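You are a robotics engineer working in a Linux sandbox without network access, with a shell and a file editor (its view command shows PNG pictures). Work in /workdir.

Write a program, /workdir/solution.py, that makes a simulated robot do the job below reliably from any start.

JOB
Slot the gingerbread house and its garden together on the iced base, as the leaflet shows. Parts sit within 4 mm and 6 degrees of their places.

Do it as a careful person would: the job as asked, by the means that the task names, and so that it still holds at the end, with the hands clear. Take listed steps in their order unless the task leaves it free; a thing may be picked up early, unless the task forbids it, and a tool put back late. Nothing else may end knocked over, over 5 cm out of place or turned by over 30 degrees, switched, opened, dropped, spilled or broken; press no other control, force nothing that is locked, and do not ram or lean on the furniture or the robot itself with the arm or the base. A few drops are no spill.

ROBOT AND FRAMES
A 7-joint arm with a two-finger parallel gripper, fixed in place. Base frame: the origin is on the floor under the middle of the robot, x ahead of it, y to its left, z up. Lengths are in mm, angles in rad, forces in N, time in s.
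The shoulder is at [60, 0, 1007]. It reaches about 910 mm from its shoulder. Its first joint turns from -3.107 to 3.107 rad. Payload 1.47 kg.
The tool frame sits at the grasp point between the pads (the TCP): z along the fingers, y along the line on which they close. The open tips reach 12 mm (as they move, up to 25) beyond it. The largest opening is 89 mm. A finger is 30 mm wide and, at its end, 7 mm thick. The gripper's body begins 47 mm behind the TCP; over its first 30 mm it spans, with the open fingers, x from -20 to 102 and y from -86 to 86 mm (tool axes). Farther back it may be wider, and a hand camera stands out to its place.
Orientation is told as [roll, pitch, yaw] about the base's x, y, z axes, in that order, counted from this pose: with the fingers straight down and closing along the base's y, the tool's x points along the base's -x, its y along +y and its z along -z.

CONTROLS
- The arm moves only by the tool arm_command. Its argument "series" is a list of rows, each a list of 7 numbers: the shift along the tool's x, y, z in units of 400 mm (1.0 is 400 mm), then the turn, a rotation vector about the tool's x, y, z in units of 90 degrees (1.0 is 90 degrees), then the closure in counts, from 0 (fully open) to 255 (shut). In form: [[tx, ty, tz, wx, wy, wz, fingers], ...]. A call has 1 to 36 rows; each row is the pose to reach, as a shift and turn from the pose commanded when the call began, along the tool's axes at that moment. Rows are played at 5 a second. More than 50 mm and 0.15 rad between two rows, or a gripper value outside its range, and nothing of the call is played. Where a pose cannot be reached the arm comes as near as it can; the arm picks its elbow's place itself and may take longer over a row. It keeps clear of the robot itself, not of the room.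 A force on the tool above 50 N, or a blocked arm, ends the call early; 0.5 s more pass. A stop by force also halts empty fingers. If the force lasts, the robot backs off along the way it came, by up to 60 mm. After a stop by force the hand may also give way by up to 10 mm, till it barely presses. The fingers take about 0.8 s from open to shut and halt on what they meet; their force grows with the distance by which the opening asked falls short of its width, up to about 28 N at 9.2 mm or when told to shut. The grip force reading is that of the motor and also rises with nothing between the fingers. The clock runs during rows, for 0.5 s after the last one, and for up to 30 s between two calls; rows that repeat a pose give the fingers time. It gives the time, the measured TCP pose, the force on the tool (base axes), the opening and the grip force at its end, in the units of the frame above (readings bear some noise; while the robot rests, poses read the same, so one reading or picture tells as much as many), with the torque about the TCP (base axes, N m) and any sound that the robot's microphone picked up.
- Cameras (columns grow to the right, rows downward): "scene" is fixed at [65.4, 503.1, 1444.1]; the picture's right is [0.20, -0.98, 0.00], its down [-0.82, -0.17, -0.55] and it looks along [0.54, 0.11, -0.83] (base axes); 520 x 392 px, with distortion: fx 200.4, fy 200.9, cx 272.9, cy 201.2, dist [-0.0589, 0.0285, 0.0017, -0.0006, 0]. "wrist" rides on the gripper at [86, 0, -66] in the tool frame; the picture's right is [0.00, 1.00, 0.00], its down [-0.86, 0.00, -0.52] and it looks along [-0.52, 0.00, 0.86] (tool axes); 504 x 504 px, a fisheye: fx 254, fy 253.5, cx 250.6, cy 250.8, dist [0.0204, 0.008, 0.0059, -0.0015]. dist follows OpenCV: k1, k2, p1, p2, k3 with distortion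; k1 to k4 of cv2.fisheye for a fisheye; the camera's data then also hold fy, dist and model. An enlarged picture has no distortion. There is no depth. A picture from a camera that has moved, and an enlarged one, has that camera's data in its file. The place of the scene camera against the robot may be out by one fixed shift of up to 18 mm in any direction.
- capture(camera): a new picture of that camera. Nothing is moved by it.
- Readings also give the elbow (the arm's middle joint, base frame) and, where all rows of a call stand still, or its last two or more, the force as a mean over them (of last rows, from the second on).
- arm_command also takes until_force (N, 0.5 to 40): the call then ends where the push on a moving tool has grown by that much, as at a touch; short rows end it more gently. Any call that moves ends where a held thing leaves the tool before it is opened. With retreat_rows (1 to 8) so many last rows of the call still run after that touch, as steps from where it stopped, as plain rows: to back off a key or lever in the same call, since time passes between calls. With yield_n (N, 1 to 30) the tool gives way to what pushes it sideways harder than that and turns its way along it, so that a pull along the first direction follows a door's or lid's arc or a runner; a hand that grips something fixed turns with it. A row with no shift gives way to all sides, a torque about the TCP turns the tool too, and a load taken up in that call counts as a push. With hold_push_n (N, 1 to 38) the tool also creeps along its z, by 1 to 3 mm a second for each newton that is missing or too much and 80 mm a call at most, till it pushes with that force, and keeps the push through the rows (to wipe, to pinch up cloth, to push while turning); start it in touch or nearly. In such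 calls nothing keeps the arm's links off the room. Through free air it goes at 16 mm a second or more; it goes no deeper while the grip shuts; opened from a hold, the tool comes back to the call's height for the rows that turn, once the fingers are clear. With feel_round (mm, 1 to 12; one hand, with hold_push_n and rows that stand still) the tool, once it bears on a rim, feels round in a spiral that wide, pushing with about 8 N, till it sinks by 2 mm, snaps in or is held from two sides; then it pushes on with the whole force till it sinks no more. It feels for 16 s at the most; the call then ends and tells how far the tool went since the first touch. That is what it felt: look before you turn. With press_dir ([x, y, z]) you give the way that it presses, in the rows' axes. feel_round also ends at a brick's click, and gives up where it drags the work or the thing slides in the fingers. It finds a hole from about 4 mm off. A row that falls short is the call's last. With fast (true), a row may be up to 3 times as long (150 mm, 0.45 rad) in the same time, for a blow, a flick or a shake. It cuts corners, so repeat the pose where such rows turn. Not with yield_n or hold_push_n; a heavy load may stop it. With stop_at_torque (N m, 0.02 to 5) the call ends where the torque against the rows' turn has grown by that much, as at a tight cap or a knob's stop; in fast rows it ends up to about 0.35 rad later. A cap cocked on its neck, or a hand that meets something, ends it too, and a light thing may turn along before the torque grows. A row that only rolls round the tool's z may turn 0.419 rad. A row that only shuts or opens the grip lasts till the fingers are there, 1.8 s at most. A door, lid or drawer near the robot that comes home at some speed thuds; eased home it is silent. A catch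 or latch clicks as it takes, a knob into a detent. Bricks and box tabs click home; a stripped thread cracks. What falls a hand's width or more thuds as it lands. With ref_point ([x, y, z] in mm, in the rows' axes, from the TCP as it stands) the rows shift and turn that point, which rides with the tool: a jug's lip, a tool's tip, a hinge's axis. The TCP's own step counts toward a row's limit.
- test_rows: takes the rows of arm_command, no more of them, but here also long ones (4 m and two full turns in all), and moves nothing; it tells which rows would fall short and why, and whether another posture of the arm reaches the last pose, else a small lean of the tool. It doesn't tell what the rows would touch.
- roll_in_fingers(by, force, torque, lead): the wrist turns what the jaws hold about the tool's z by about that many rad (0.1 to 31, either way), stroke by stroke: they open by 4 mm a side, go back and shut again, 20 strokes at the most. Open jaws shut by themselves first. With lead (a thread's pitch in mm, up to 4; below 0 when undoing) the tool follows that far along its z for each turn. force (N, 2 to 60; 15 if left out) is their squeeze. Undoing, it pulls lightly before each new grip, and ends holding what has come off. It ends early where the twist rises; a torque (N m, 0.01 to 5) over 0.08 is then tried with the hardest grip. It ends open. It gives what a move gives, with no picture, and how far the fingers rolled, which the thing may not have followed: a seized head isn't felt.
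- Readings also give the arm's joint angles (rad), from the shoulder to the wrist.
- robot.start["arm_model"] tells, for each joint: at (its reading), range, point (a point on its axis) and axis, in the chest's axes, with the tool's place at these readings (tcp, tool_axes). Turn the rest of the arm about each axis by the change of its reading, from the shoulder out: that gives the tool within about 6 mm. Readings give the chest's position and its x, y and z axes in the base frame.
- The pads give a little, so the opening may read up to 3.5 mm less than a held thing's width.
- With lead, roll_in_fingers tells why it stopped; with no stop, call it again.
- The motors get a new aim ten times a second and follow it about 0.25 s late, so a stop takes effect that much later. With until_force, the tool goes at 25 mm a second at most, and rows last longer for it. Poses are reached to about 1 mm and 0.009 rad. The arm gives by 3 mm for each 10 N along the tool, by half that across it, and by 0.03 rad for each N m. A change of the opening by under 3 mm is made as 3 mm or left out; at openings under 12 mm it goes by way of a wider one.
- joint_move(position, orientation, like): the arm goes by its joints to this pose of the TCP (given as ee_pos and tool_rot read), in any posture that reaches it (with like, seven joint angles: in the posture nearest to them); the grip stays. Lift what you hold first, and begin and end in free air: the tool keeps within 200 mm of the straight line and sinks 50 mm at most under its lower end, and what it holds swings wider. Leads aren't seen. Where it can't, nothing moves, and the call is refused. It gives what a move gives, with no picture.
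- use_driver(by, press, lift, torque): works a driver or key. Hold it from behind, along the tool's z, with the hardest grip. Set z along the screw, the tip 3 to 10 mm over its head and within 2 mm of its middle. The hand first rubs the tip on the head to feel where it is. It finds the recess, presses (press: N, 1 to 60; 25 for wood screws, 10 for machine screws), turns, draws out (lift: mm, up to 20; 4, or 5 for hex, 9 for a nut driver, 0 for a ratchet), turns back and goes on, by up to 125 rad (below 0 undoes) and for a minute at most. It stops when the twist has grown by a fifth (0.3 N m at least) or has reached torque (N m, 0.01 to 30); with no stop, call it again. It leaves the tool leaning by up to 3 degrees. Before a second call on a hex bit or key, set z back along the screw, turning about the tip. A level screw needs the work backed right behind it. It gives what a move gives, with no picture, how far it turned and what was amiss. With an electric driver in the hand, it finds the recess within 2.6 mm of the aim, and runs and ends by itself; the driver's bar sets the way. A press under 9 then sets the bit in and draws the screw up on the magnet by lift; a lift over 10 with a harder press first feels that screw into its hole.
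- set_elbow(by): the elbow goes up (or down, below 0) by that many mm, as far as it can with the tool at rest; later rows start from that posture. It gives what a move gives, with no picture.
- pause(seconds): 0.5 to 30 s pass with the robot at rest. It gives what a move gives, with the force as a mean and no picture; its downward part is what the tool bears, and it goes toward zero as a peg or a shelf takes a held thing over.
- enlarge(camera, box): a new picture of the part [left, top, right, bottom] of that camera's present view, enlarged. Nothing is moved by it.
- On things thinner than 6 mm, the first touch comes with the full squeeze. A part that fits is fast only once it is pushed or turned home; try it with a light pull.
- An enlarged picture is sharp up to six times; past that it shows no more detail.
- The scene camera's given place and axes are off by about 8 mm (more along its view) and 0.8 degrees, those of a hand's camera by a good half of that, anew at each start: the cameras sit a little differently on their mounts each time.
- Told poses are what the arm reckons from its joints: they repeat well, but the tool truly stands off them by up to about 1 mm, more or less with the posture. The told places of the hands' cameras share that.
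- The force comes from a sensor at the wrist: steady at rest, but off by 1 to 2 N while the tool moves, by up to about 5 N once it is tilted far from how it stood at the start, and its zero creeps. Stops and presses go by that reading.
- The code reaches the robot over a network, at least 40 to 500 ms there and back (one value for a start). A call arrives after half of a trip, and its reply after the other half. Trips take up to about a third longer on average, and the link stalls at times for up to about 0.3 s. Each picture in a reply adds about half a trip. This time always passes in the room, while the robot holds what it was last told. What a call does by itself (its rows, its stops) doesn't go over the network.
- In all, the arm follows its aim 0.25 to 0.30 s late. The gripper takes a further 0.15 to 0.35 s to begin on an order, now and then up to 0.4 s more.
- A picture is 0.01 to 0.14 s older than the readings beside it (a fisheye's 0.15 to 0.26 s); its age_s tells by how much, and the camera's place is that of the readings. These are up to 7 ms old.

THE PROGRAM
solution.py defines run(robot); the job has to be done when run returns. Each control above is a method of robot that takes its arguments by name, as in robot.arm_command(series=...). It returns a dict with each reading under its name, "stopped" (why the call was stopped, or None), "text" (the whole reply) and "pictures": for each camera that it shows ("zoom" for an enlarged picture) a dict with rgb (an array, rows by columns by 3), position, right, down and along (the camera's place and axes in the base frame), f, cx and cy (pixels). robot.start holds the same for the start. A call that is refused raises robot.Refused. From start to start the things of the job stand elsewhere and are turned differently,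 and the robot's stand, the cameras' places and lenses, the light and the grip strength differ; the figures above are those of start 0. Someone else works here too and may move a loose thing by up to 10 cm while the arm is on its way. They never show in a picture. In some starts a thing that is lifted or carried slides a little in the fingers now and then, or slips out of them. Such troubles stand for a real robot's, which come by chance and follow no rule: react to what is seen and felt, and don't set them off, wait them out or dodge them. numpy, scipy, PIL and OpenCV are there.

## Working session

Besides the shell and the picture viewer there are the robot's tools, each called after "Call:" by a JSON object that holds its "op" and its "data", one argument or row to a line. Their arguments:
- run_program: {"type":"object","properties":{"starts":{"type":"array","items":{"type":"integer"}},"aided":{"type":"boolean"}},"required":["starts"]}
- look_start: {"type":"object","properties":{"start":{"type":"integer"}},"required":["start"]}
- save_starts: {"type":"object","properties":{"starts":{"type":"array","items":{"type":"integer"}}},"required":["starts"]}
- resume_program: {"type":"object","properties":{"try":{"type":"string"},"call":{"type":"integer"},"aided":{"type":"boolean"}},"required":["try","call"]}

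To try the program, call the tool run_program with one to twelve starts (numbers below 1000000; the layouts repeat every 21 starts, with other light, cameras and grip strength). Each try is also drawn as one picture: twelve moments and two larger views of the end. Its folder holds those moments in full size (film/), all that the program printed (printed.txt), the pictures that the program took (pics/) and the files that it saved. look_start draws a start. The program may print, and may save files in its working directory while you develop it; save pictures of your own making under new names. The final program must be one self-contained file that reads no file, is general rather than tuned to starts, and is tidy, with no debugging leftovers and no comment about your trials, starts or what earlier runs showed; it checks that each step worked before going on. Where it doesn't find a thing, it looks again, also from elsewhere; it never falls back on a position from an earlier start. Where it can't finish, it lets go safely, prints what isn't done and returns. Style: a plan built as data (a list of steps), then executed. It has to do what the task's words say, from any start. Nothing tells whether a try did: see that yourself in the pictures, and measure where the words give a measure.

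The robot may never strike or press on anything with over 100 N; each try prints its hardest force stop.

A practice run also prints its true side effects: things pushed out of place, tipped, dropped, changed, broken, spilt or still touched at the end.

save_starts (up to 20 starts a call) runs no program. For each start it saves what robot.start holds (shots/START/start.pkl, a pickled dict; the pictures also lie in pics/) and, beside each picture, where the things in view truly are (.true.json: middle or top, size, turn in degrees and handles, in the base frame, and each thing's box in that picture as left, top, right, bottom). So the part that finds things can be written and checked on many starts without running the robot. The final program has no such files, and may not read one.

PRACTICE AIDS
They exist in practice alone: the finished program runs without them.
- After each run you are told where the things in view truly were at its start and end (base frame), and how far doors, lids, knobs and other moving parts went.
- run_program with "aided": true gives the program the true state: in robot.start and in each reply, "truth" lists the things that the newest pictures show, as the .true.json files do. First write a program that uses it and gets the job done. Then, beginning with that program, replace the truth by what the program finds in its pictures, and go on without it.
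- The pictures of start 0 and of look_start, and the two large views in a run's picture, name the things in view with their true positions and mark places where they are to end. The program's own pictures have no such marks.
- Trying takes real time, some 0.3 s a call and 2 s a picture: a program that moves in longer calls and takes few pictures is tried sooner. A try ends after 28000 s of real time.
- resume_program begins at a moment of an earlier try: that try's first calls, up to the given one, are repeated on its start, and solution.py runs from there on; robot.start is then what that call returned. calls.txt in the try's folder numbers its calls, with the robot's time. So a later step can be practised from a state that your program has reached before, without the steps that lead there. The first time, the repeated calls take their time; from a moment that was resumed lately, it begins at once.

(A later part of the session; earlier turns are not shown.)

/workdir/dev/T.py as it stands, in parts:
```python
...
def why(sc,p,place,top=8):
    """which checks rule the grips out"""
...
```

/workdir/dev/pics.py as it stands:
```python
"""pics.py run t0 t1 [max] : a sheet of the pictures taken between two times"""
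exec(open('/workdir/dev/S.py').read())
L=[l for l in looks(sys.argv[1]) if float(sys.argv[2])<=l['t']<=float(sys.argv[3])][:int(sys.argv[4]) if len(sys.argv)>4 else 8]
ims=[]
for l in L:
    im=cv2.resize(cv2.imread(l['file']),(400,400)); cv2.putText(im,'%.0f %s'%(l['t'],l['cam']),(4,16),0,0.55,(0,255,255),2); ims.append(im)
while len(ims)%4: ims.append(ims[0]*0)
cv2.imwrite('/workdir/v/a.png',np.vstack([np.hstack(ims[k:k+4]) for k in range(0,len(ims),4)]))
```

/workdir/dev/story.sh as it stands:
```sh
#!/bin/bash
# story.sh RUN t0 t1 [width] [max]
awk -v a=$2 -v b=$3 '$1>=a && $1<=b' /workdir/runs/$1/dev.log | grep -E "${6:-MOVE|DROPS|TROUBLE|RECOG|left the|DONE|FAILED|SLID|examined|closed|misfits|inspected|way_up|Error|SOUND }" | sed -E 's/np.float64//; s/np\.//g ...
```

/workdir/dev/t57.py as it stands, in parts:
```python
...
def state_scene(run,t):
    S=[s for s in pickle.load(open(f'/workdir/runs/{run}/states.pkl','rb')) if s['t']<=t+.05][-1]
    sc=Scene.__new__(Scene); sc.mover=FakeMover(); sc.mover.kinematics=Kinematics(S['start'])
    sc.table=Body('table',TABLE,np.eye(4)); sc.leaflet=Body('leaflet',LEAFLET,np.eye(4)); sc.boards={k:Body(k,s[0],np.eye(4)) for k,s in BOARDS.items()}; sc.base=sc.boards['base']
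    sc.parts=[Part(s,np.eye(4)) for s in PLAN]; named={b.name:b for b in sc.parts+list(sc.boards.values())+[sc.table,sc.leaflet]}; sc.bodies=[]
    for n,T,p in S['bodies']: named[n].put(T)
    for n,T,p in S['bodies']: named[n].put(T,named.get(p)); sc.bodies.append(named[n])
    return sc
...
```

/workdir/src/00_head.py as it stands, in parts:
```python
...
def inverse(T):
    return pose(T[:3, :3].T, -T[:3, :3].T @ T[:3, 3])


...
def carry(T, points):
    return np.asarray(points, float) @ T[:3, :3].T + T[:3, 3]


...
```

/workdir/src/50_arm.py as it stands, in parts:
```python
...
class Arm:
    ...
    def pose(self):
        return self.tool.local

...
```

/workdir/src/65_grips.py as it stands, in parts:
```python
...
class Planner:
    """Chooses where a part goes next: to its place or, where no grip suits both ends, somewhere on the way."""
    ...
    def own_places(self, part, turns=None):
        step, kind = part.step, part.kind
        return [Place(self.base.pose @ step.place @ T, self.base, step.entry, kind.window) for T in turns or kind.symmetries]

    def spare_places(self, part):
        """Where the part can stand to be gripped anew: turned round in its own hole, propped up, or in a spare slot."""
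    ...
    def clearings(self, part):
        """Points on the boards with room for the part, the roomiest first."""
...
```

```bash
cd /workdir; dev/story.sh 045_start114 486 645 170 60 "PROBE|SOUND|TROUBLE|held|STOP|UNTANG|closed|examined"; python3 dev/pics.py 045_start114 495 530 6; dev/story.sh 045_start104 2387 3080 170 70 "SOUND|TROUBLE|STOP|UNTANG|closed|examined|RECOG|misfits|inspected|MOVE"
```

```text
 488.0 closed 5.6 F 26.1 joints [ 1.27 0.82 -0.16 1.31 0.51 0.84 2. ]
 494.9 held [ 0.72 -1.35 79.88 -0.05 -0.18 0.25] IH [-0.2 -0.1 -0.3 -0. -0. 0. ] w 5.2 
 500.4 STOP INJECTED drop, left the tool [-1.1, 0.2, 0.2] w 5.2
 501.8 STOP  4: forcee [-1.3, 0.0, 0.5] w 5.2
 501.8 PROBE [0. 0.] at [ 1.16 -0.17 65.78 -0.05 -0.07 0.08] F [-0.24 0.17 0.7 ] end 2.5
 503.2 held [ 0.39 -0.1 70.47 -0.08 -0.09 -0.01] IH [-0.2 -0.1 -0.3 -0. -0. 0. ] w 5.2 
 505.5 STOP  5: forcee [-1.2, 0.1, 0.2] w 5.2
 505.5 PROBE [-1.3 0. ] at [-1.89 -0.72 66.36 -0.18 -0.09 0.03] F [-0.11 0.2 0.8 ] end 0.8
 506.9 held [-1.28 -0.26 70.33 -0.06 -0.1 -0.03] IH [-0.2 -0.1 -0.3 -0. -0. 0. ] w 5.2 
 510.2 STOP  5: forcee [-0.9, -0.1, 0.3] w 5.2
 510.2 PROBE [-1.3 1.1] at [-1.35 1.89 66.74 -0.06 0.24 -0.14] F [ 0.1 -0.2 0.8] end 1.4
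 511.7 held [-1.62 1.62 70.55 -0.05 0.33 -0.1 ] IH [-0.2 0. -0.3 -0. 0. -0. ] w 5.2 
 515.3 STOP  3: forcee [-0.7, 0.3, 0.9] w 5.2
 515.3 PROBE [-1.2 -0.3] at [-1.18 -0.49 66.14 -0.05 -0.07 0.02] F [ 0.46 -0.21 1.5 ] end -1.9
 516.7 held [-0.89 -0.37 70.28 -0.04 -0.17 -0.05] IH [-0.2 -0.1 -0.3 -0. 0. 0. ] w 5.2 
 520.5 STOP  7: forcee [-1.2, 0.4, 0.6] w 5.2
 520.5 PROBE [ 1.3 -0.2] at [ 2.22 -0.49 65.39 -0.04 -0.17 -0.05] F [-0.05 0.28 1.1 ] end 2.5
 521.9 held [ 1.87 -0.31 70.07 -0.07 -0.12 -0.04] IH [-0.2 -0.1 -0.3 0. 0. 0. ] w 5.2 
 524.7 STOP  7: forcee [-1.0, 0.1, 0.5] w 5.2
 524.7 PROBE [-4. 1.] at [-4.08 1.3 66.28 0.09 0.16 0.02] F [-0.07 -0.44 1.1 ] end 2.5
 526.2 held [-4.63 1.33 70.76 0.25 0.08 -0.03] IH [-0.2 -0. -0.3 -0. 0. -0. ] w 5.2 
 530.3 STOP  8: forcee [-1.7, 0.5, 1.0] w 5.2
 530.3 PROBE [ 0.6 -2.6] at [ 0.34 -2.6 65.56 -0.02 0.08 -0.05] F [-0.23 0.53 1.5 ] end 1.1
 531.7 held [ 0.25 -2.12 70.5 -0.24 0.13 0.04] IH [-0.2 -0.3 -0.3 0.1 0. 0.1] w 5.2 
 534.4 STOP  7: forcee [-1.1, 0.5, 0.1] w 5.2
 534.4 PROBE [-4.2 -1.1] at [-4.46 -1.01 66.2 0.25 0.02 0.1 ] F [ 0.19 -0.26 0.7 ] end 0.1
 535.8 held [-4.66 -1.26 70.3 0.31 0.09 0.05] IH [-0.2 -0.2 -0.3 0.1 0. 0. ] w 5.2 
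 540.6 STOP  3: forcee [-1.3, 0.4, 0.5] w 5.2
 540.6 PROBE [-2.3 -2.8] at [-2.03 -2.18 65.9 0.04 -0.03 0.03] F [-0.22 0.03 1. ] end 2.5
 542.0 held [-2.17 -2.62 70.07 0.05 0.06 0.11] IH [-0.2 -0.3 -0.3 0. 0. 0. ] w 5.2 
 544.9 STOP  8: forcee [-0.8, 0.2, 0.2] w 5.2
 544.9 PROBE [1.3 1.8] at [ 1.05 1.64 65.37 -0. 0.06 0.01] F [ 0.16 -0.98 0.9 ] end -1.4
 546.3 held [ 1.27 1.35 69.88 -0.06 0.01 0.02] IH [-0.2 0.2 -0.3 0. 0. -0. ] w 5.2 
 550.5 STOP  9: forcee [-1.6, 0.8, 0.6] w 5.2
 550.5 PROBE [-4.3 -3.1] at [-4.1 -2.51 65.98 0.05 0.12 -0.02] F [-0.18 0.62 1.1 ] end 0.2
 551.9 held [-4.98 -2.68 69.85 0.01 0.03 0.14] IH [-0.2 -0.5 -0.3 0.1 0. 0.1] w 5.2 
 554.3 STOP  6: forcee [-1.3, 0.4, 0.5] w 5.2
 554.3 PROBE [-1.2 -0.3] at [-1.6 -0.44 65.75 -0.05 -0.14 -0.07] F [-0.07 -0.44 1.2 ] end 2.5
 555.8 held [-1.68 -0.84 70.37 -0.14 -0.17 -0.07] IH [-0.2 -0.4 -0.3 0.1 0. 0.1] w 5.2 
 559.8 STOP  8: forcee [-1.1, 0.4, -0.6] w 5.2
 559.8 PROBE [3.7 2. ] at [ 4.6 1.94 64.88 -0.14 -0.17 -0.07] F [ 0.28 0.05 -0.1 ] end -2.5
 561.3 held [ 4.59 1.28 69.51 -0.05 -0.27 -0.2 ] IH [-0.2 0.1 -0.3 0.1 0.1 -0. ] w 5.2 
 564.9 STOP  3: forcee [-1.4, 0.1, 0.2] w 5.2
 564.9 PROBE [-4.4 -0.7] at [-4.84 -1.34 66.39 0.06 0.13 0.05] F [-0.04 -0.22 0.8 ] end 2.5
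 566.4 held [-4.43 -0.76 70.62 0.07 0.34 0.14] IH [-0.2 -0.1 -0.3 -0. 0.1 0. ] w 5.2 
 566.4 TROUBLE the back gable won't go in
 572.6 held [ 0.17 -0.65 79.89 -0.66 0.03 0.04] IH [-0.2 -0.2 -0.3 0.1 0.1 0. ] w 5.2 
 582.1 STOP  19: force [-1.3, 0.2, 0.0] w 5.2
 582.1 PROBE [0. 0.] at [-0.19 0.41 37.98 0.04 0.15 0.25] F [-0.2 -0.1 0.5] end -2.5
 583.6 held [-0.02 0.09 42.69 0.06 -0.04 0.23] IH [-0.2 -0.4 -0.3 -0. 0.1 0.1] w 5.2 
 585.8 STOP  5: forcee [-1.9, 0.1, 1.7] w 5.2
 585.8 PROBE [2.2 0. ] at [ 2.29 0.05 40.09 0.06 -0.04 -0.34] F [-0.93 0.42 2.2 ] end 2.5
 587.2 held [ 2.31 0.29 44.64 0.04 -0.04 -0.22] IH [-0.2 -0.6 -0.3 0. 0.1 0.1] w 5.2 
 590.9 STOP  7: forcee [-1.4, -0.2, 0.5] w 5.2
 590.9 PROBE [-0.5 -0.1] at [-0.73 -0.36 39.24 0.04 -0.04 -0.22] F [-0.26 -0.19 1.3 ] end 2.5
 592.3 held [-0.03 -0.63 44.38 0.02 -0.02 -0.25] IH [-0.2 -0.3 -0.3 0. 0.1 0.1] w 5.2 
 594.8 STOP  6: forcee [-1.1, 0.2, 0.1] w 5.2
 594.8 PROBE [-3.2 -1.2] at [-3.03 -0.46 38.88 0.02 0.09 0.21] F [0.14 0.02 0.7 ] end -2.5
 596.2 held [-3.01 -0.3 43.9 0. -0.04 0.27] IH [-0.2 -0.6 -0.3 0. 0.1 0.1] w 5.2 
 599.8 STOP  7: forcee [-1.5, 0.4, 0.6] w 5.2
2387.6 STOP  11: LEFT [0.9, 0.1, -0.1] w 5.6
2387.6 TROUBLE the arm didn't get through
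2409.0 examined False [ 0. 0. 0. -0. 0. -0.] 
2427.5 RECOGNISE (True_, True_) [256. 474. 768.] [287.9 376.4 741.3] [ 0. -1. 0.01] 
2442.8 examined True [ 26.7 -76.4 -7.8 -89.7 -9.3 9.3] 
2445.8 misfits base ['left dark tree half', 'right dark tree half', 'left candy cane', 'right candy cane']
2456.2 examined True [-0.2 -0.4 -0.4 -0.8 0. 1.6] 
2456.2 inspected left dark tree half True
2456.2 inspected right dark tree half True
2477.7 examined True [-0.4 0.1 0.6 -1.9 6.1 6.5] 
2486.8 examined True [ 0. -0.2 0.6 -2.2 5.5 6. ] 
2486.8 inspected left candy cane False
2497.0 examined True [-0.1 0.1 0.8 2.1 5.5 0.9] 
2497.0 inspected right candy cane True
2503.2 misfits rack []
2503.2 MOVE left candy cane
2519.6 closed 8.0 F 21.1 joints [ 0.66 0.43 0.21 2. 0.26 0.74 -1.78]
2566.2 SOUNDED False IH [-0.5 -0.1 0. -0. 1.8 0.1]
2644.1 SOUNDED False IH [-0.6 -0.1 0. -0. 1.8 0.1]
2716.0 SOUNDED False IH [-0.5 -0.1 -0. -0.1 1.6 0.2]
2739.0 TROUBLE the left candy cane won't go in
2794.6 SOUNDED False IH [-0.6 -0.1 -0. -0.1 1.7 0.3]
2872.3 SOUNDED False IH [-0.5 -0.1 -0. -0.2 1.3 0.3]
2916.5 examined True [-0.4 -0.3 0.9 -0.8 5.7 2.4] 
2916.5 MOVE left fence
2966.6 closed 66.4 F 10.0 joints [ 0.14 0.41 0.84 2.38 -0.59 0.56 -2.7 ]
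2986.8 examined True [176.2 63.2 11.1 -86.9 -27.4 27.4] 
3021.8 closed 66.4 F 11.5 joints [-1.06 -0.52 2.45 2.08 0.52 0.71 -0.36]
3031.1 STOP  16: force [1.4, -0.2, 0.1] w 66.0
3036.7 examined True [182.4 69.6 11.1 -79.4 -50.4 50.4] 
3070.7 closed 66.4 F 11.4 joints [-1.1 -0.5 2.49 2.09 0.47 0.7 -0.84]
3075.9 STOP  8: the arm was blocked (arm near the robot's body); the [0.0, -0.5, -0.5] w 66.0
3075.9 TROUBLE the arm didn't get through
```

View /workdir/v/a.png

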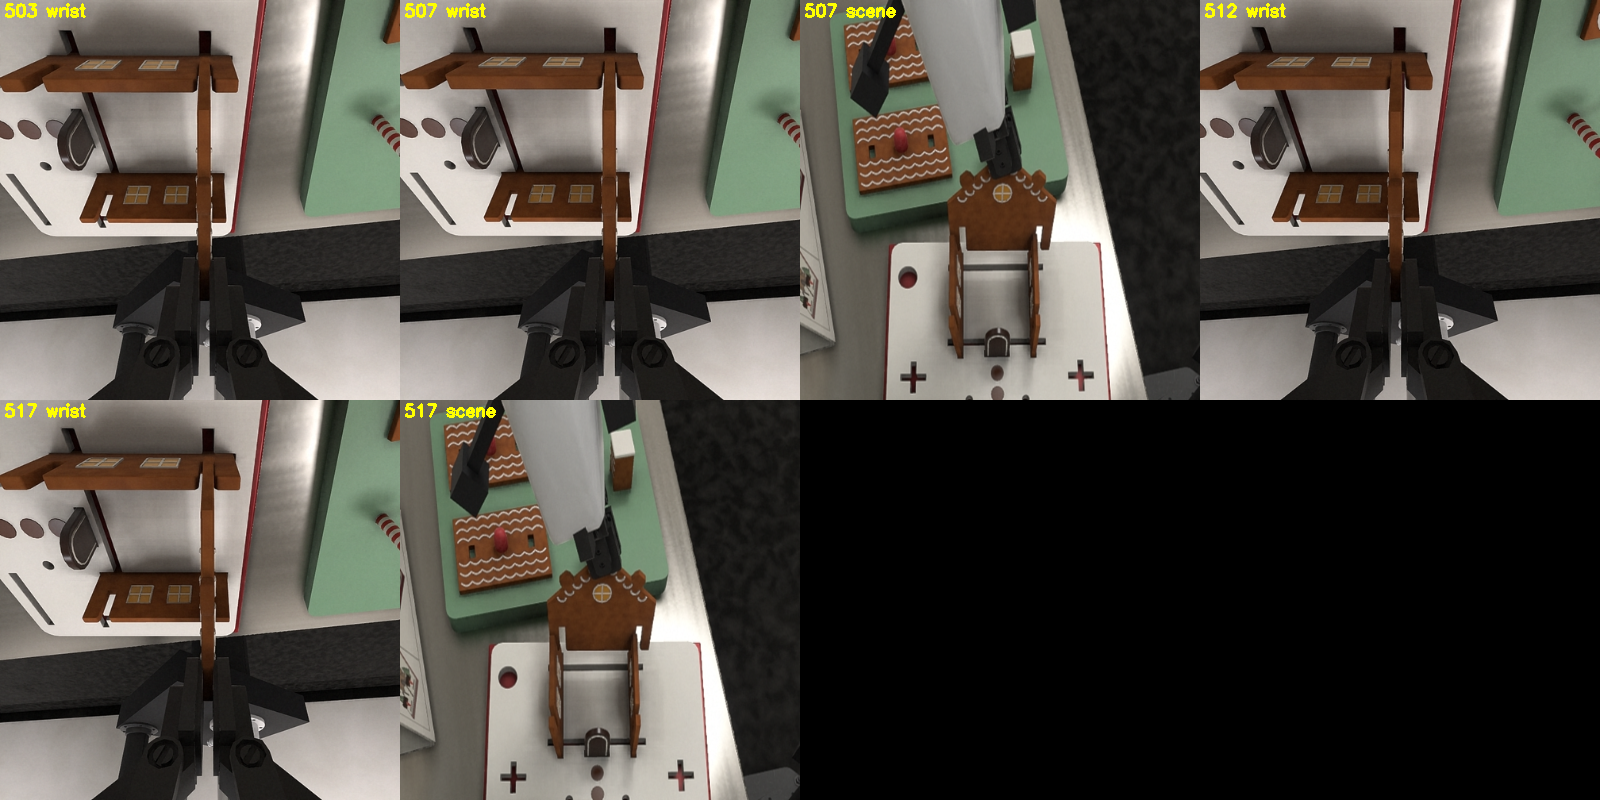

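```bash
cd /workdir; grep -n "DEPTH =\|DEPTH,.*=" src/*.py | head -3; cat > /tmp/a.py <<'E'
exec(open('/workdir/dev/T.py').read())
for t in (2916.5,2986.8):
    sc=state_scene('045_start104',t)
    p=sc.parts[15]
    print(p.middle, p.pose[:3,:3], carry(inverse(sc.base.pose),p.middle))
    pl=Planner(sc)
    for place in pl.own_places(p)+pl.spare_places(p):
        why(sc,p,place)
    print([ (c.round()) for c in pl.clearings(p)])
E
python3 /tmp/a.py | grep -v "^   w6 "; dev/story.sh 045_start104 2519 2917 150 70 "PROBE"
```

```text
src/20_shapes.py:12:DEPTH = 9.0
src/20_shapes.py:13:STOCK_DEPTH = 11.0
src/20_shapes.py:37:    return Shape(prism(WHITE, rectangle(268, 218, corner=15), -DEPTH, 0, holes, spacing=2, rims_only=True),
[287.93 376.48 742.99] [[ 0.85  0.    0.53]
 [-0.53  0.    0.85]
 [-0.   -1.    0.  ]] [ -55.68 -152.72  -17.97]
   w36 1640, lean 0 
   w70 1136, lean 216, strain 156, stubA 78, stubB 16, roomA 0 
   w36 1640, lean 0 
   w70 1136, lean 216, strain 12, stubA 6, stubB 0 
   w36 1640, lean 312, strain 266, stubA 122, stubB 60, roomA 8, postA 8, post2A 8, backA 8, roomB 8, postB 0 
   w70 1136, lean 0 
   w36 1640, lean 312, strain 266, stubA 122, stubB 60, roomA 1, postA 1, post2A 1, backA 1, roomB 1, postB 0 
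   w70 1136, lean 0 
   w36 1640, lean 312, strain 114, stubA 48, stubB 26, roomA 5, postA 5, post2A 5, backA 5, roomB 0 
   w70 1136, lean 0 
   w36 1640, lean 312, strain 114, stubA 48, stubB 26, roomA 1, postA 1, post2A 1, backA 1, roomB 0 
   w70 1136, lean 0 
[array([140., 494., 760.]), array([481., 187., 760.]), array([197., 553., 760.]), array([ 88., 544., 760.]), array([609.,  42., 760.]), array([382., 394., 761.])]
[139.26 493.34 762.99] [[-0.99  0.   -0.16]
 [ 0.16  0.   -0.99]
 [-0.   -1.   -0.  ]] [-243.79 -172.06    2.05]
   w36 1640, lean 0 
   w70 1136, lean 216, strain 216, stubA 108, stubB 36, roomA 26, postA 0 
   w36 1640, lean 0 
   w70 1136, lean 216, strain 72, stubA 36, stubB 12, roomA 6, postA 0 
   w36 1640, lean 312, strain 266, stubA 122, stubB 60, roomA 8, postA 8, post2A 8, backA 5, roomB 4, postB 0 
   w70 1136, lean 0 
   w36 1640, lean 312, strain 266, stubA 122, stubB 60, roomA 50, postA 50, post2A 50, backA 50, roomB 49, postB 0 
   w70 1136, lean 0 
   w36 1640, lean 312, strain 114, stubA 48, stubB 26, roomA 0 
   w70 1136, lean 0 
   w36 1640, lean 312, strain 114, stubA 48, stubB 26, roomA 19, postA 19, post2A 19, backA 19, roomB 0 
   w70 1136, lean 0 
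[array([140., 494., 760.]), array([143., 567., 760.]), array([481., 187., 760.]), array([ 71., 561., 760.]), array([216., 573., 760.]), array([147., 640., 760.])]
2539.3 PROBE [0. 0.] at [ 0.05 -0.07 8.31 0.12 -0.21 0.13] F [-0.21 0.22 2.2 ] end 0.1
2547.3 PROBE [-0.7 0. ] at [-0.89 -0.33 8.02 0.04 0.03 -0.15] F [-0.21 0.22 2.2 ] end -0.1
2579.9 PROBE [0.7 0. ] at [ 0.79 -0.41 7.77 0.09 -0.14 -0. ] F [-0.27 0.85 3.1 ] end 0.0
2589.1 PROBE [-0.2 0.4] at [-0.33 0.24 7.64 -0.06 0.05 0.34] F [-0.21 0.07 2.3 ] end 0.0
2601.2 PROBE [0.7 0.4] at [ 0.47 0.1 7.59 -0.08 0.06 0.03] F [-0.89 1.78 6.8 ] end 0.0
2612.1 PROBE [-1.1 0.4] at [-1.14 0.77 7.38 -0.12 0.03 0.11] F [-1.48 0.38 3.3 ] end -0.1
2623.3 PROBE [-1.5 0. ] at [-1.9 0.07 7.31 -0.04 -0.24 0.1 ] F [0.11 1.77 4.6 ] end -0.0
2656.6 PROBE [-1.1 0.2] at [-0.85 -0.17 7.59 0.14 -0.16 0.11] F [-0.7 0.58 2.2 ] end 0.2
2667.1 PROBE [-0.6 0.9] at [-0.67 0.99 7.41 -0.17 -0.05 -0.12] F [-0.2 0.64 2.2 ] end 0.1
2676.3 PROBE [-1.5 0.3] at [-1.87 0.31 7.41 -0.04 -0.02 0.14] F [-0.27 0.71 4. ] end -0.1
2686.8 PROBE [-1.2 0.3] at [-1.43 0.25 7.68 0.09 0. 0.09] F [0.01 0.28 2.4 ] end -0.1
2696.0 PROBE [0.1 0.9] at [ 0.35 0.88 7.62 -0.02 0.06 -0.28] F [-0.43 -0.13 1.9 ] end 0.1
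2726.4 PROBE [-1.7 1.2] at [-1.94 1.64 7.27 0.16 0.01 0.02] F [ 0.41 -0.86 2. ] end -0.0
2737.3 PROBE [-0.6 0.8] at [-0.56 0.99 7.5 0.06 0.14 0.08] F [ 0.4 -1.14 2.1 ] end 0.1
2764.0 PROBE [0. 0.] at [-0.05 -0.04 7.53 -0.45 0.23 -0.19] F [-0.34 0.78 4.3 ] end -0.0
2776.1 PROBE [0.6 0.1] at [ 0.61 -0.14 7.47 -0.06 0.12 0.09] F [-0.91 0.79 3.9 ] end -0.0
2806.2 PROBE [-0.7 0.1] at [-0.87 0.14 7.29 0.23 -0.33 0. ] F [-0.12 1.56 4.1 ] end -0.1
2815.6 PROBE [0.2 0.6] at [ 0.16 0.6 7.19 -0.06 -0.22 0.2 ] F [-0.49 0.5 3.5 ] end 0.2
2826.2 PROBE [-0.7 0.6] at [-1.06 0.31 7.42 -0.05 0.06 0.12] F [0.15 0.42 1.6 ] end -0.4
2836.7 PROBE [1. 0.5] at [ 0.36 0.24 6.77 -0.27 0.35 0.22] F [-0.06 0.49 4.3 ] end -0.1
2852.3 PROBE [1.2 0.5] at [ 0.85 0.43 7.25 0.01 -0.11 -0.35] F [-0.27 0.99 4.3 ] end -0.0
2882.5 PROBE [-0.5 0.8] at [-0.54 0.54 7. -0.31 -0.24 -0.07] F [-0.27 0.57 2.9 ] end -0.0
2895.4 PROBE [1.4 0.6] at [ 1.77 0.99 6.31 0.14 -0.02 -0.09] F [1.63 0.18 4.5 ] end -0.1
2909.6 PROBE [1.5 0.2] at [ 1.68 0.06 -1.35 -0.1 0.04 0.04] F [0.36 0.49 2.5 ] end -0.1
```

```bash
cd /workdir; for r in runs/04[0-5]_*; do [ -f $r/states.pkl ] && echo -n "$(basename $r):$(grep -c DONE $r/dev.log) "; done; echo; grep -n "def hand" -A32 src/20_shapes.py; cat dev/t57.py | head -30; nproc
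```

```text
040_start64:17 040_start65:17 040_start66:17 040_start69:7 040_start70:17 040_start71:17 040_start72:7 040_start73:16 043_start11:17 043_start12:17 043_start13:17 043_start14:17 043_start15:17 043_start16:11 043_start17:17 043_start18:17 043_start19:17 043_start20:17 045_start101:18 045_start102:17 045_start103:13 045_start104:10 045_start111:17 045_start114:4 
109:def hand(opening):
110-    """The gripper, the hand camera and the wrist, in the tool frame."""
111-    pad, tip = opening / 2, fingertip(opening)
112-    knuckle = np.interp(opening, [0, 22, 47, 89], [53, 62, 73, 86])
113-    solids = [prism(BLACK, mirrored([(22, -45), (26, -52), (38, -110), (38, -165)]), -54, 54, frame=UPRIGHT, spacing=3),
114-              prism(BLACK, rectangle(24, 30, -47), -125, -82, spacing=3),
115-              lathe(BLACK, [(46, -300), (46, -165)], spacing=6)]
116-    for side in (-1, 1):
117-        links = [(pad + 1, tip - 40), (pad + 16, tip - 38), (pad + 22, tip - 44), (knuckle - 6, tip - 62),
118-                 (knuckle, tip - 68), (knuckle, tip - 80), (pad + 1, tip - 80)]
119-        solids += [prism(BLACK, rectangle(30, 7, 0, side * (pad + 3.5)), tip - 40, tip, spacing=3),
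120-                   prism(BLACK, rectangle(20, 7, 0, side * (pad + 10.5)), tip - 45, tip - 8, spacing=3),
121-                   prism(BLACK, np.multiply(links, (side, 1)), -18, 18, frame=SIDEWAYS, spacing=3)]
122-    camera = prism(BLACK, [(30, -135), (30, -100), (74, -66), (100, -62), (111, -75), (111, -110)], -18, 18,
123-                   frame=UPRIGHT, spacing=3)
124-    return Shape(*solids), Shape(*solids, camera)
125-
126-
exec(open('/workdir/dev/rec.py').read().split("def rec_case")[0])
def state_scene(run,t):
    S=[s for s in pickle.load(open(f'/workdir/runs/{run}/states.pkl','rb')) if s['t']<=t+.05][-1]
    sc=Scene.__new__(Scene); sc.mover=FakeMover(); sc.mover.kinematics=Kinematics(S['start'])
    sc.table=Body('table',TABLE,np.eye(4)); sc.leaflet=Body('leaflet',LEAFLET,np.eye(4)); sc.boards={k:Body(k,s[0],np.eye(4)) for k,s in BOARDS.items()}; sc.base=sc.boards['base']
    sc.parts=[Part(s,np.eye(4)) for s in PLAN]; named={b.name:b for b in sc.parts+list(sc.boards.values())+[sc.table,sc.leaflet]}; sc.bodies=[]
    for n,T,p in S['bodies']: named[n].put(T)
    for n,T,p in S['bodies']: named[n].put(T,named.get(p)); sc.bodies.append(named[n])
    return sc
if __name__=='__main__':
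    sc=state_scene('039_start52',1872.8); pl=Planner(sc); p=sc.parts[2]; K=sc.mover.kinematics
    print(show(sc,p,pl.best(p,pl.own_places(p))))
    print(show(sc,p,pl.best(p,[Place(p.pose,sc.base,9)])))
    grips,widths,c=grips_of(p.kind); others=[b for b in sc.bodies if b is not p]
    g=grips[(widths==30)&(lean_of(p.pose@grips)<66*DEG)]; H=hand(40)[1]
    for T in (p.pose,p.home(sc.base)):
        a=stubbing(T@g,30,others,1.5)==0; b=clearance(H,T@g,others,6)>1.5; q,w=K.postures(T@g)
        print(len(g),a.sum(),b.sum(),(a&b).sum(),(w<99).sum(),(a&b&(w<99)).sum())
        for k in np.flatnonzero(a&b)[:12]: print('   ',g[k][:3,3].round(),g[k][:3,0].round(1),'%.0f'%(lean_of(T@g[k])/DEG),q[k],w[k])
2
```

```bash
cd /workdir; dev/story.sh 045_start103 900 3400 130 60 "MOVE|TROUBLE|RECOG|left the|FAILED|SLID|closed|Error"
```

```text
 925.6 MOVE snowman
 945.7 closed 22.4 F 14.5 joints [ 0.2 0.1 -0.03 2.46 0.09 0.75 0.29]
 953.1 STOP INJECTED drop, left the tool [0.0, 0.3, 0.1] w 14.4
 953.1 TROUBLE the arm didn't get through
 972.9 RECOGNISE (True_, True_) [450. 242. 770.] [449.3 250.2 756. ] [-0.56 0.82 -0.14] 
1043.9 SLIDE plan (([ 24., -2., -97.]), 'presses', 'lean 20')
1116.8 RECOGNISE (True_, True_) [379. 178. 770.] [438.3 234. 758.4] [-0.78 0.61 0.12] 
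1168.1 SLID [438. 235. 759.] vain 0
1189.5 closed 29.6 F 19.1 joints [ 0.88 0.23 -0.21 2.38 -0.61 0.61 -0.18]
1245.2 closed 22.0 F 15.4 joints [ 0.01 0.56 -0.38 2. 1.24 1.2 1.03]
1303.7 closed 22.0 F 14.6 joints [ 0.84 0.7 0.27 1.54 -0.21 0.94 -1.67]
1354.2 MOVE left roof panel
1372.5 closed 17.2 F 8.4 joints [ 0.55 0.57 -0.11 1.78 0.09 0.79 -0.45]
1375.1 closed 17.2 F 13.1 joints [ 0.55 0.57 -0.11 1.78 0.09 0.79 -0.45]
1417.1 MOVE right roof panel
1432.6 closed 17.2 F 8.1 joints [ 0.34 0.76 -0.11 1.44 0.1 0.95 -0.64]
1435.3 closed 17.2 F 13.1 joints [ 0.34 0.77 -0.11 1.44 0.1 0.95 -0.64]
1465.1 MOVE chimney
1480.2 closed 30.0 F 8.0 joints [ 0.28 0.25 -0.11 2.27 0.04 0.62 -0.69]
1482.8 closed 30.0 F 10.8 joints [ 0.28 0.25 -0.11 2.27 0.04 0.62 -0.69]
1506.0 MOVE left dark tree half
1521.9 closed 5.6 F 23.4 joints [ 1.19 0.79 0.39 1.47 -0.34 0.95 -0.83]
1528.5 STOP INJECTED drop, left the tool [0.3, 0.3, 0.3] w 2.0
1528.5 TROUBLE the arm didn't get through
1565.8 RECOGNISE (True_, False_) [245. 508. 770.] [207.4 567.1 836.9] [-1. -0.03 0.06] 
1591.1 RECOGNISE (True_, False_) [207. 567. 837.] [210.7 573. 829.4] [-0.67 0.4 0.63] 
1609.2 RECOGNISE (True_, True_) [211. 573. 829.] [206.7 568.9 826. ] [ 0.76 -0.06 0.65] 
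1682.3 closed 5.6 F 9.1 joints [1.04 0.45 0.18 1.94 0.69 0.63 1.36]
1685.0 closed 5.6 F 23.7 joints [1.04 0.45 0.18 1.94 0.69 0.64 1.36]
1754.3 closed 5.6 F 23.4 joints [ 1.09 0.43 0.05 1.98 -0.18 0.8 2.13]
1786.8 MOVE right dark tree half
1801.7 closed 5.6 F 9.2 joints [ 1.36 0.92 0.32 1.21 -0.29 1.06 -0.77]
1804.4 closed 5.2 F 23.3 joints [ 1.36 0.93 0.32 1.19 -0.29 1.07 -0.77]
1813.5 STOP INJECTED drop, left the tool [0.3, 0.5, 0.6] w 0.0
1813.5 TROUBLE the arm didn't get through
1832.6 RECOGNISE (True_, True_) [258. 548. 770.] [274.7 503.5 759. ] [0.46 0.88 0.14] 
1903.1 MOVE left dark tree half
1917.7 closed 5.6 F 23.0 joints [ 0.88 0.4 0.22 2.06 -0.13 0.68 -1.07]
1942.6 MOVE right dark tree half
1942.6 SLIDE plan (([ 18., 3., -62.]), 'presses', 'lean 20')
1994.0 RECOGNISE (True_, False_) [321. 549. 770.] [275.9 511.4 754. ] [-0.08 -0.96 0.26] 
2009.7 RECOGNISE (True_, True_) [276. 511. 754.] [276.1 511.7 757.6] [-0.28 -0.92 0.28] 
2058.6 SLID [276. 513. 757.] vain 0
2058.6 SLIDE plan (([ -6., -3., -10.]), 'presses', 'lean 20')
2103.1 RECOGNISE (True_, True_) [285. 520. 770.] [276.3 513.7 753.3] [-0.26 -0.96 0.08] 
2150.3 SLID [277. 514. 753.] vain 1
2150.3 SLIDE plan (([ -25., -12., -137.]), 'presses', 'lean 20')
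2210.8 RECOGNISE (True_, True_) [375. 609. 770.] [275.3 513.5 752.2] [0.25 0.97 0.06] 
2301.2 SLID [276. 514. 753.] vain 2
2301.2 MOVE snowman
2314.1 RECOGNISE (True_, True_) [367. 536. 770.] [374.5 544.7 780.4] [ 0.44 -0.73 0.53] 
2382.3 closed 21.2 F 14.0 joints [ 1.24 0.88 -0.33 1.22 0.29 1.21 0.14]
2490.9 closed 22.0 F 14.6 joints [ 1.09 0.66 -0.06 1.58 0.07 0.88 1.32]
2533.7 MOVE right dark tree half
2533.7 SLIDE plan (([-3., -1., 16.]), 'pushes', 'lean 0')
2570.4 RECOGNISE (True_, False_) [265. 502. 770.] [270.3 507.5 750.7] [0.2 0.97 0.13] 
2587.2 RECOGNISE (True_, False_) [270. 508. 751.] [268.4 508.7 752.1] [0.37 0.91 0.17] 
2608.5 RECOGNISE (True_, True_) [268. 509. 752.] [268.1 508.8 753.5] [-0.34 -0.94 0.1 ] 
2659.7 SLID [269. 509. 753.] vain 0
2659.7 SLIDE plan (([ -13., -12., -139.]), 'presses', 'lean 20')
```

```bash
cd /workdir; python3 dev/pics.py 045_start103 1990 2040 8
```

```text
(no output)
```

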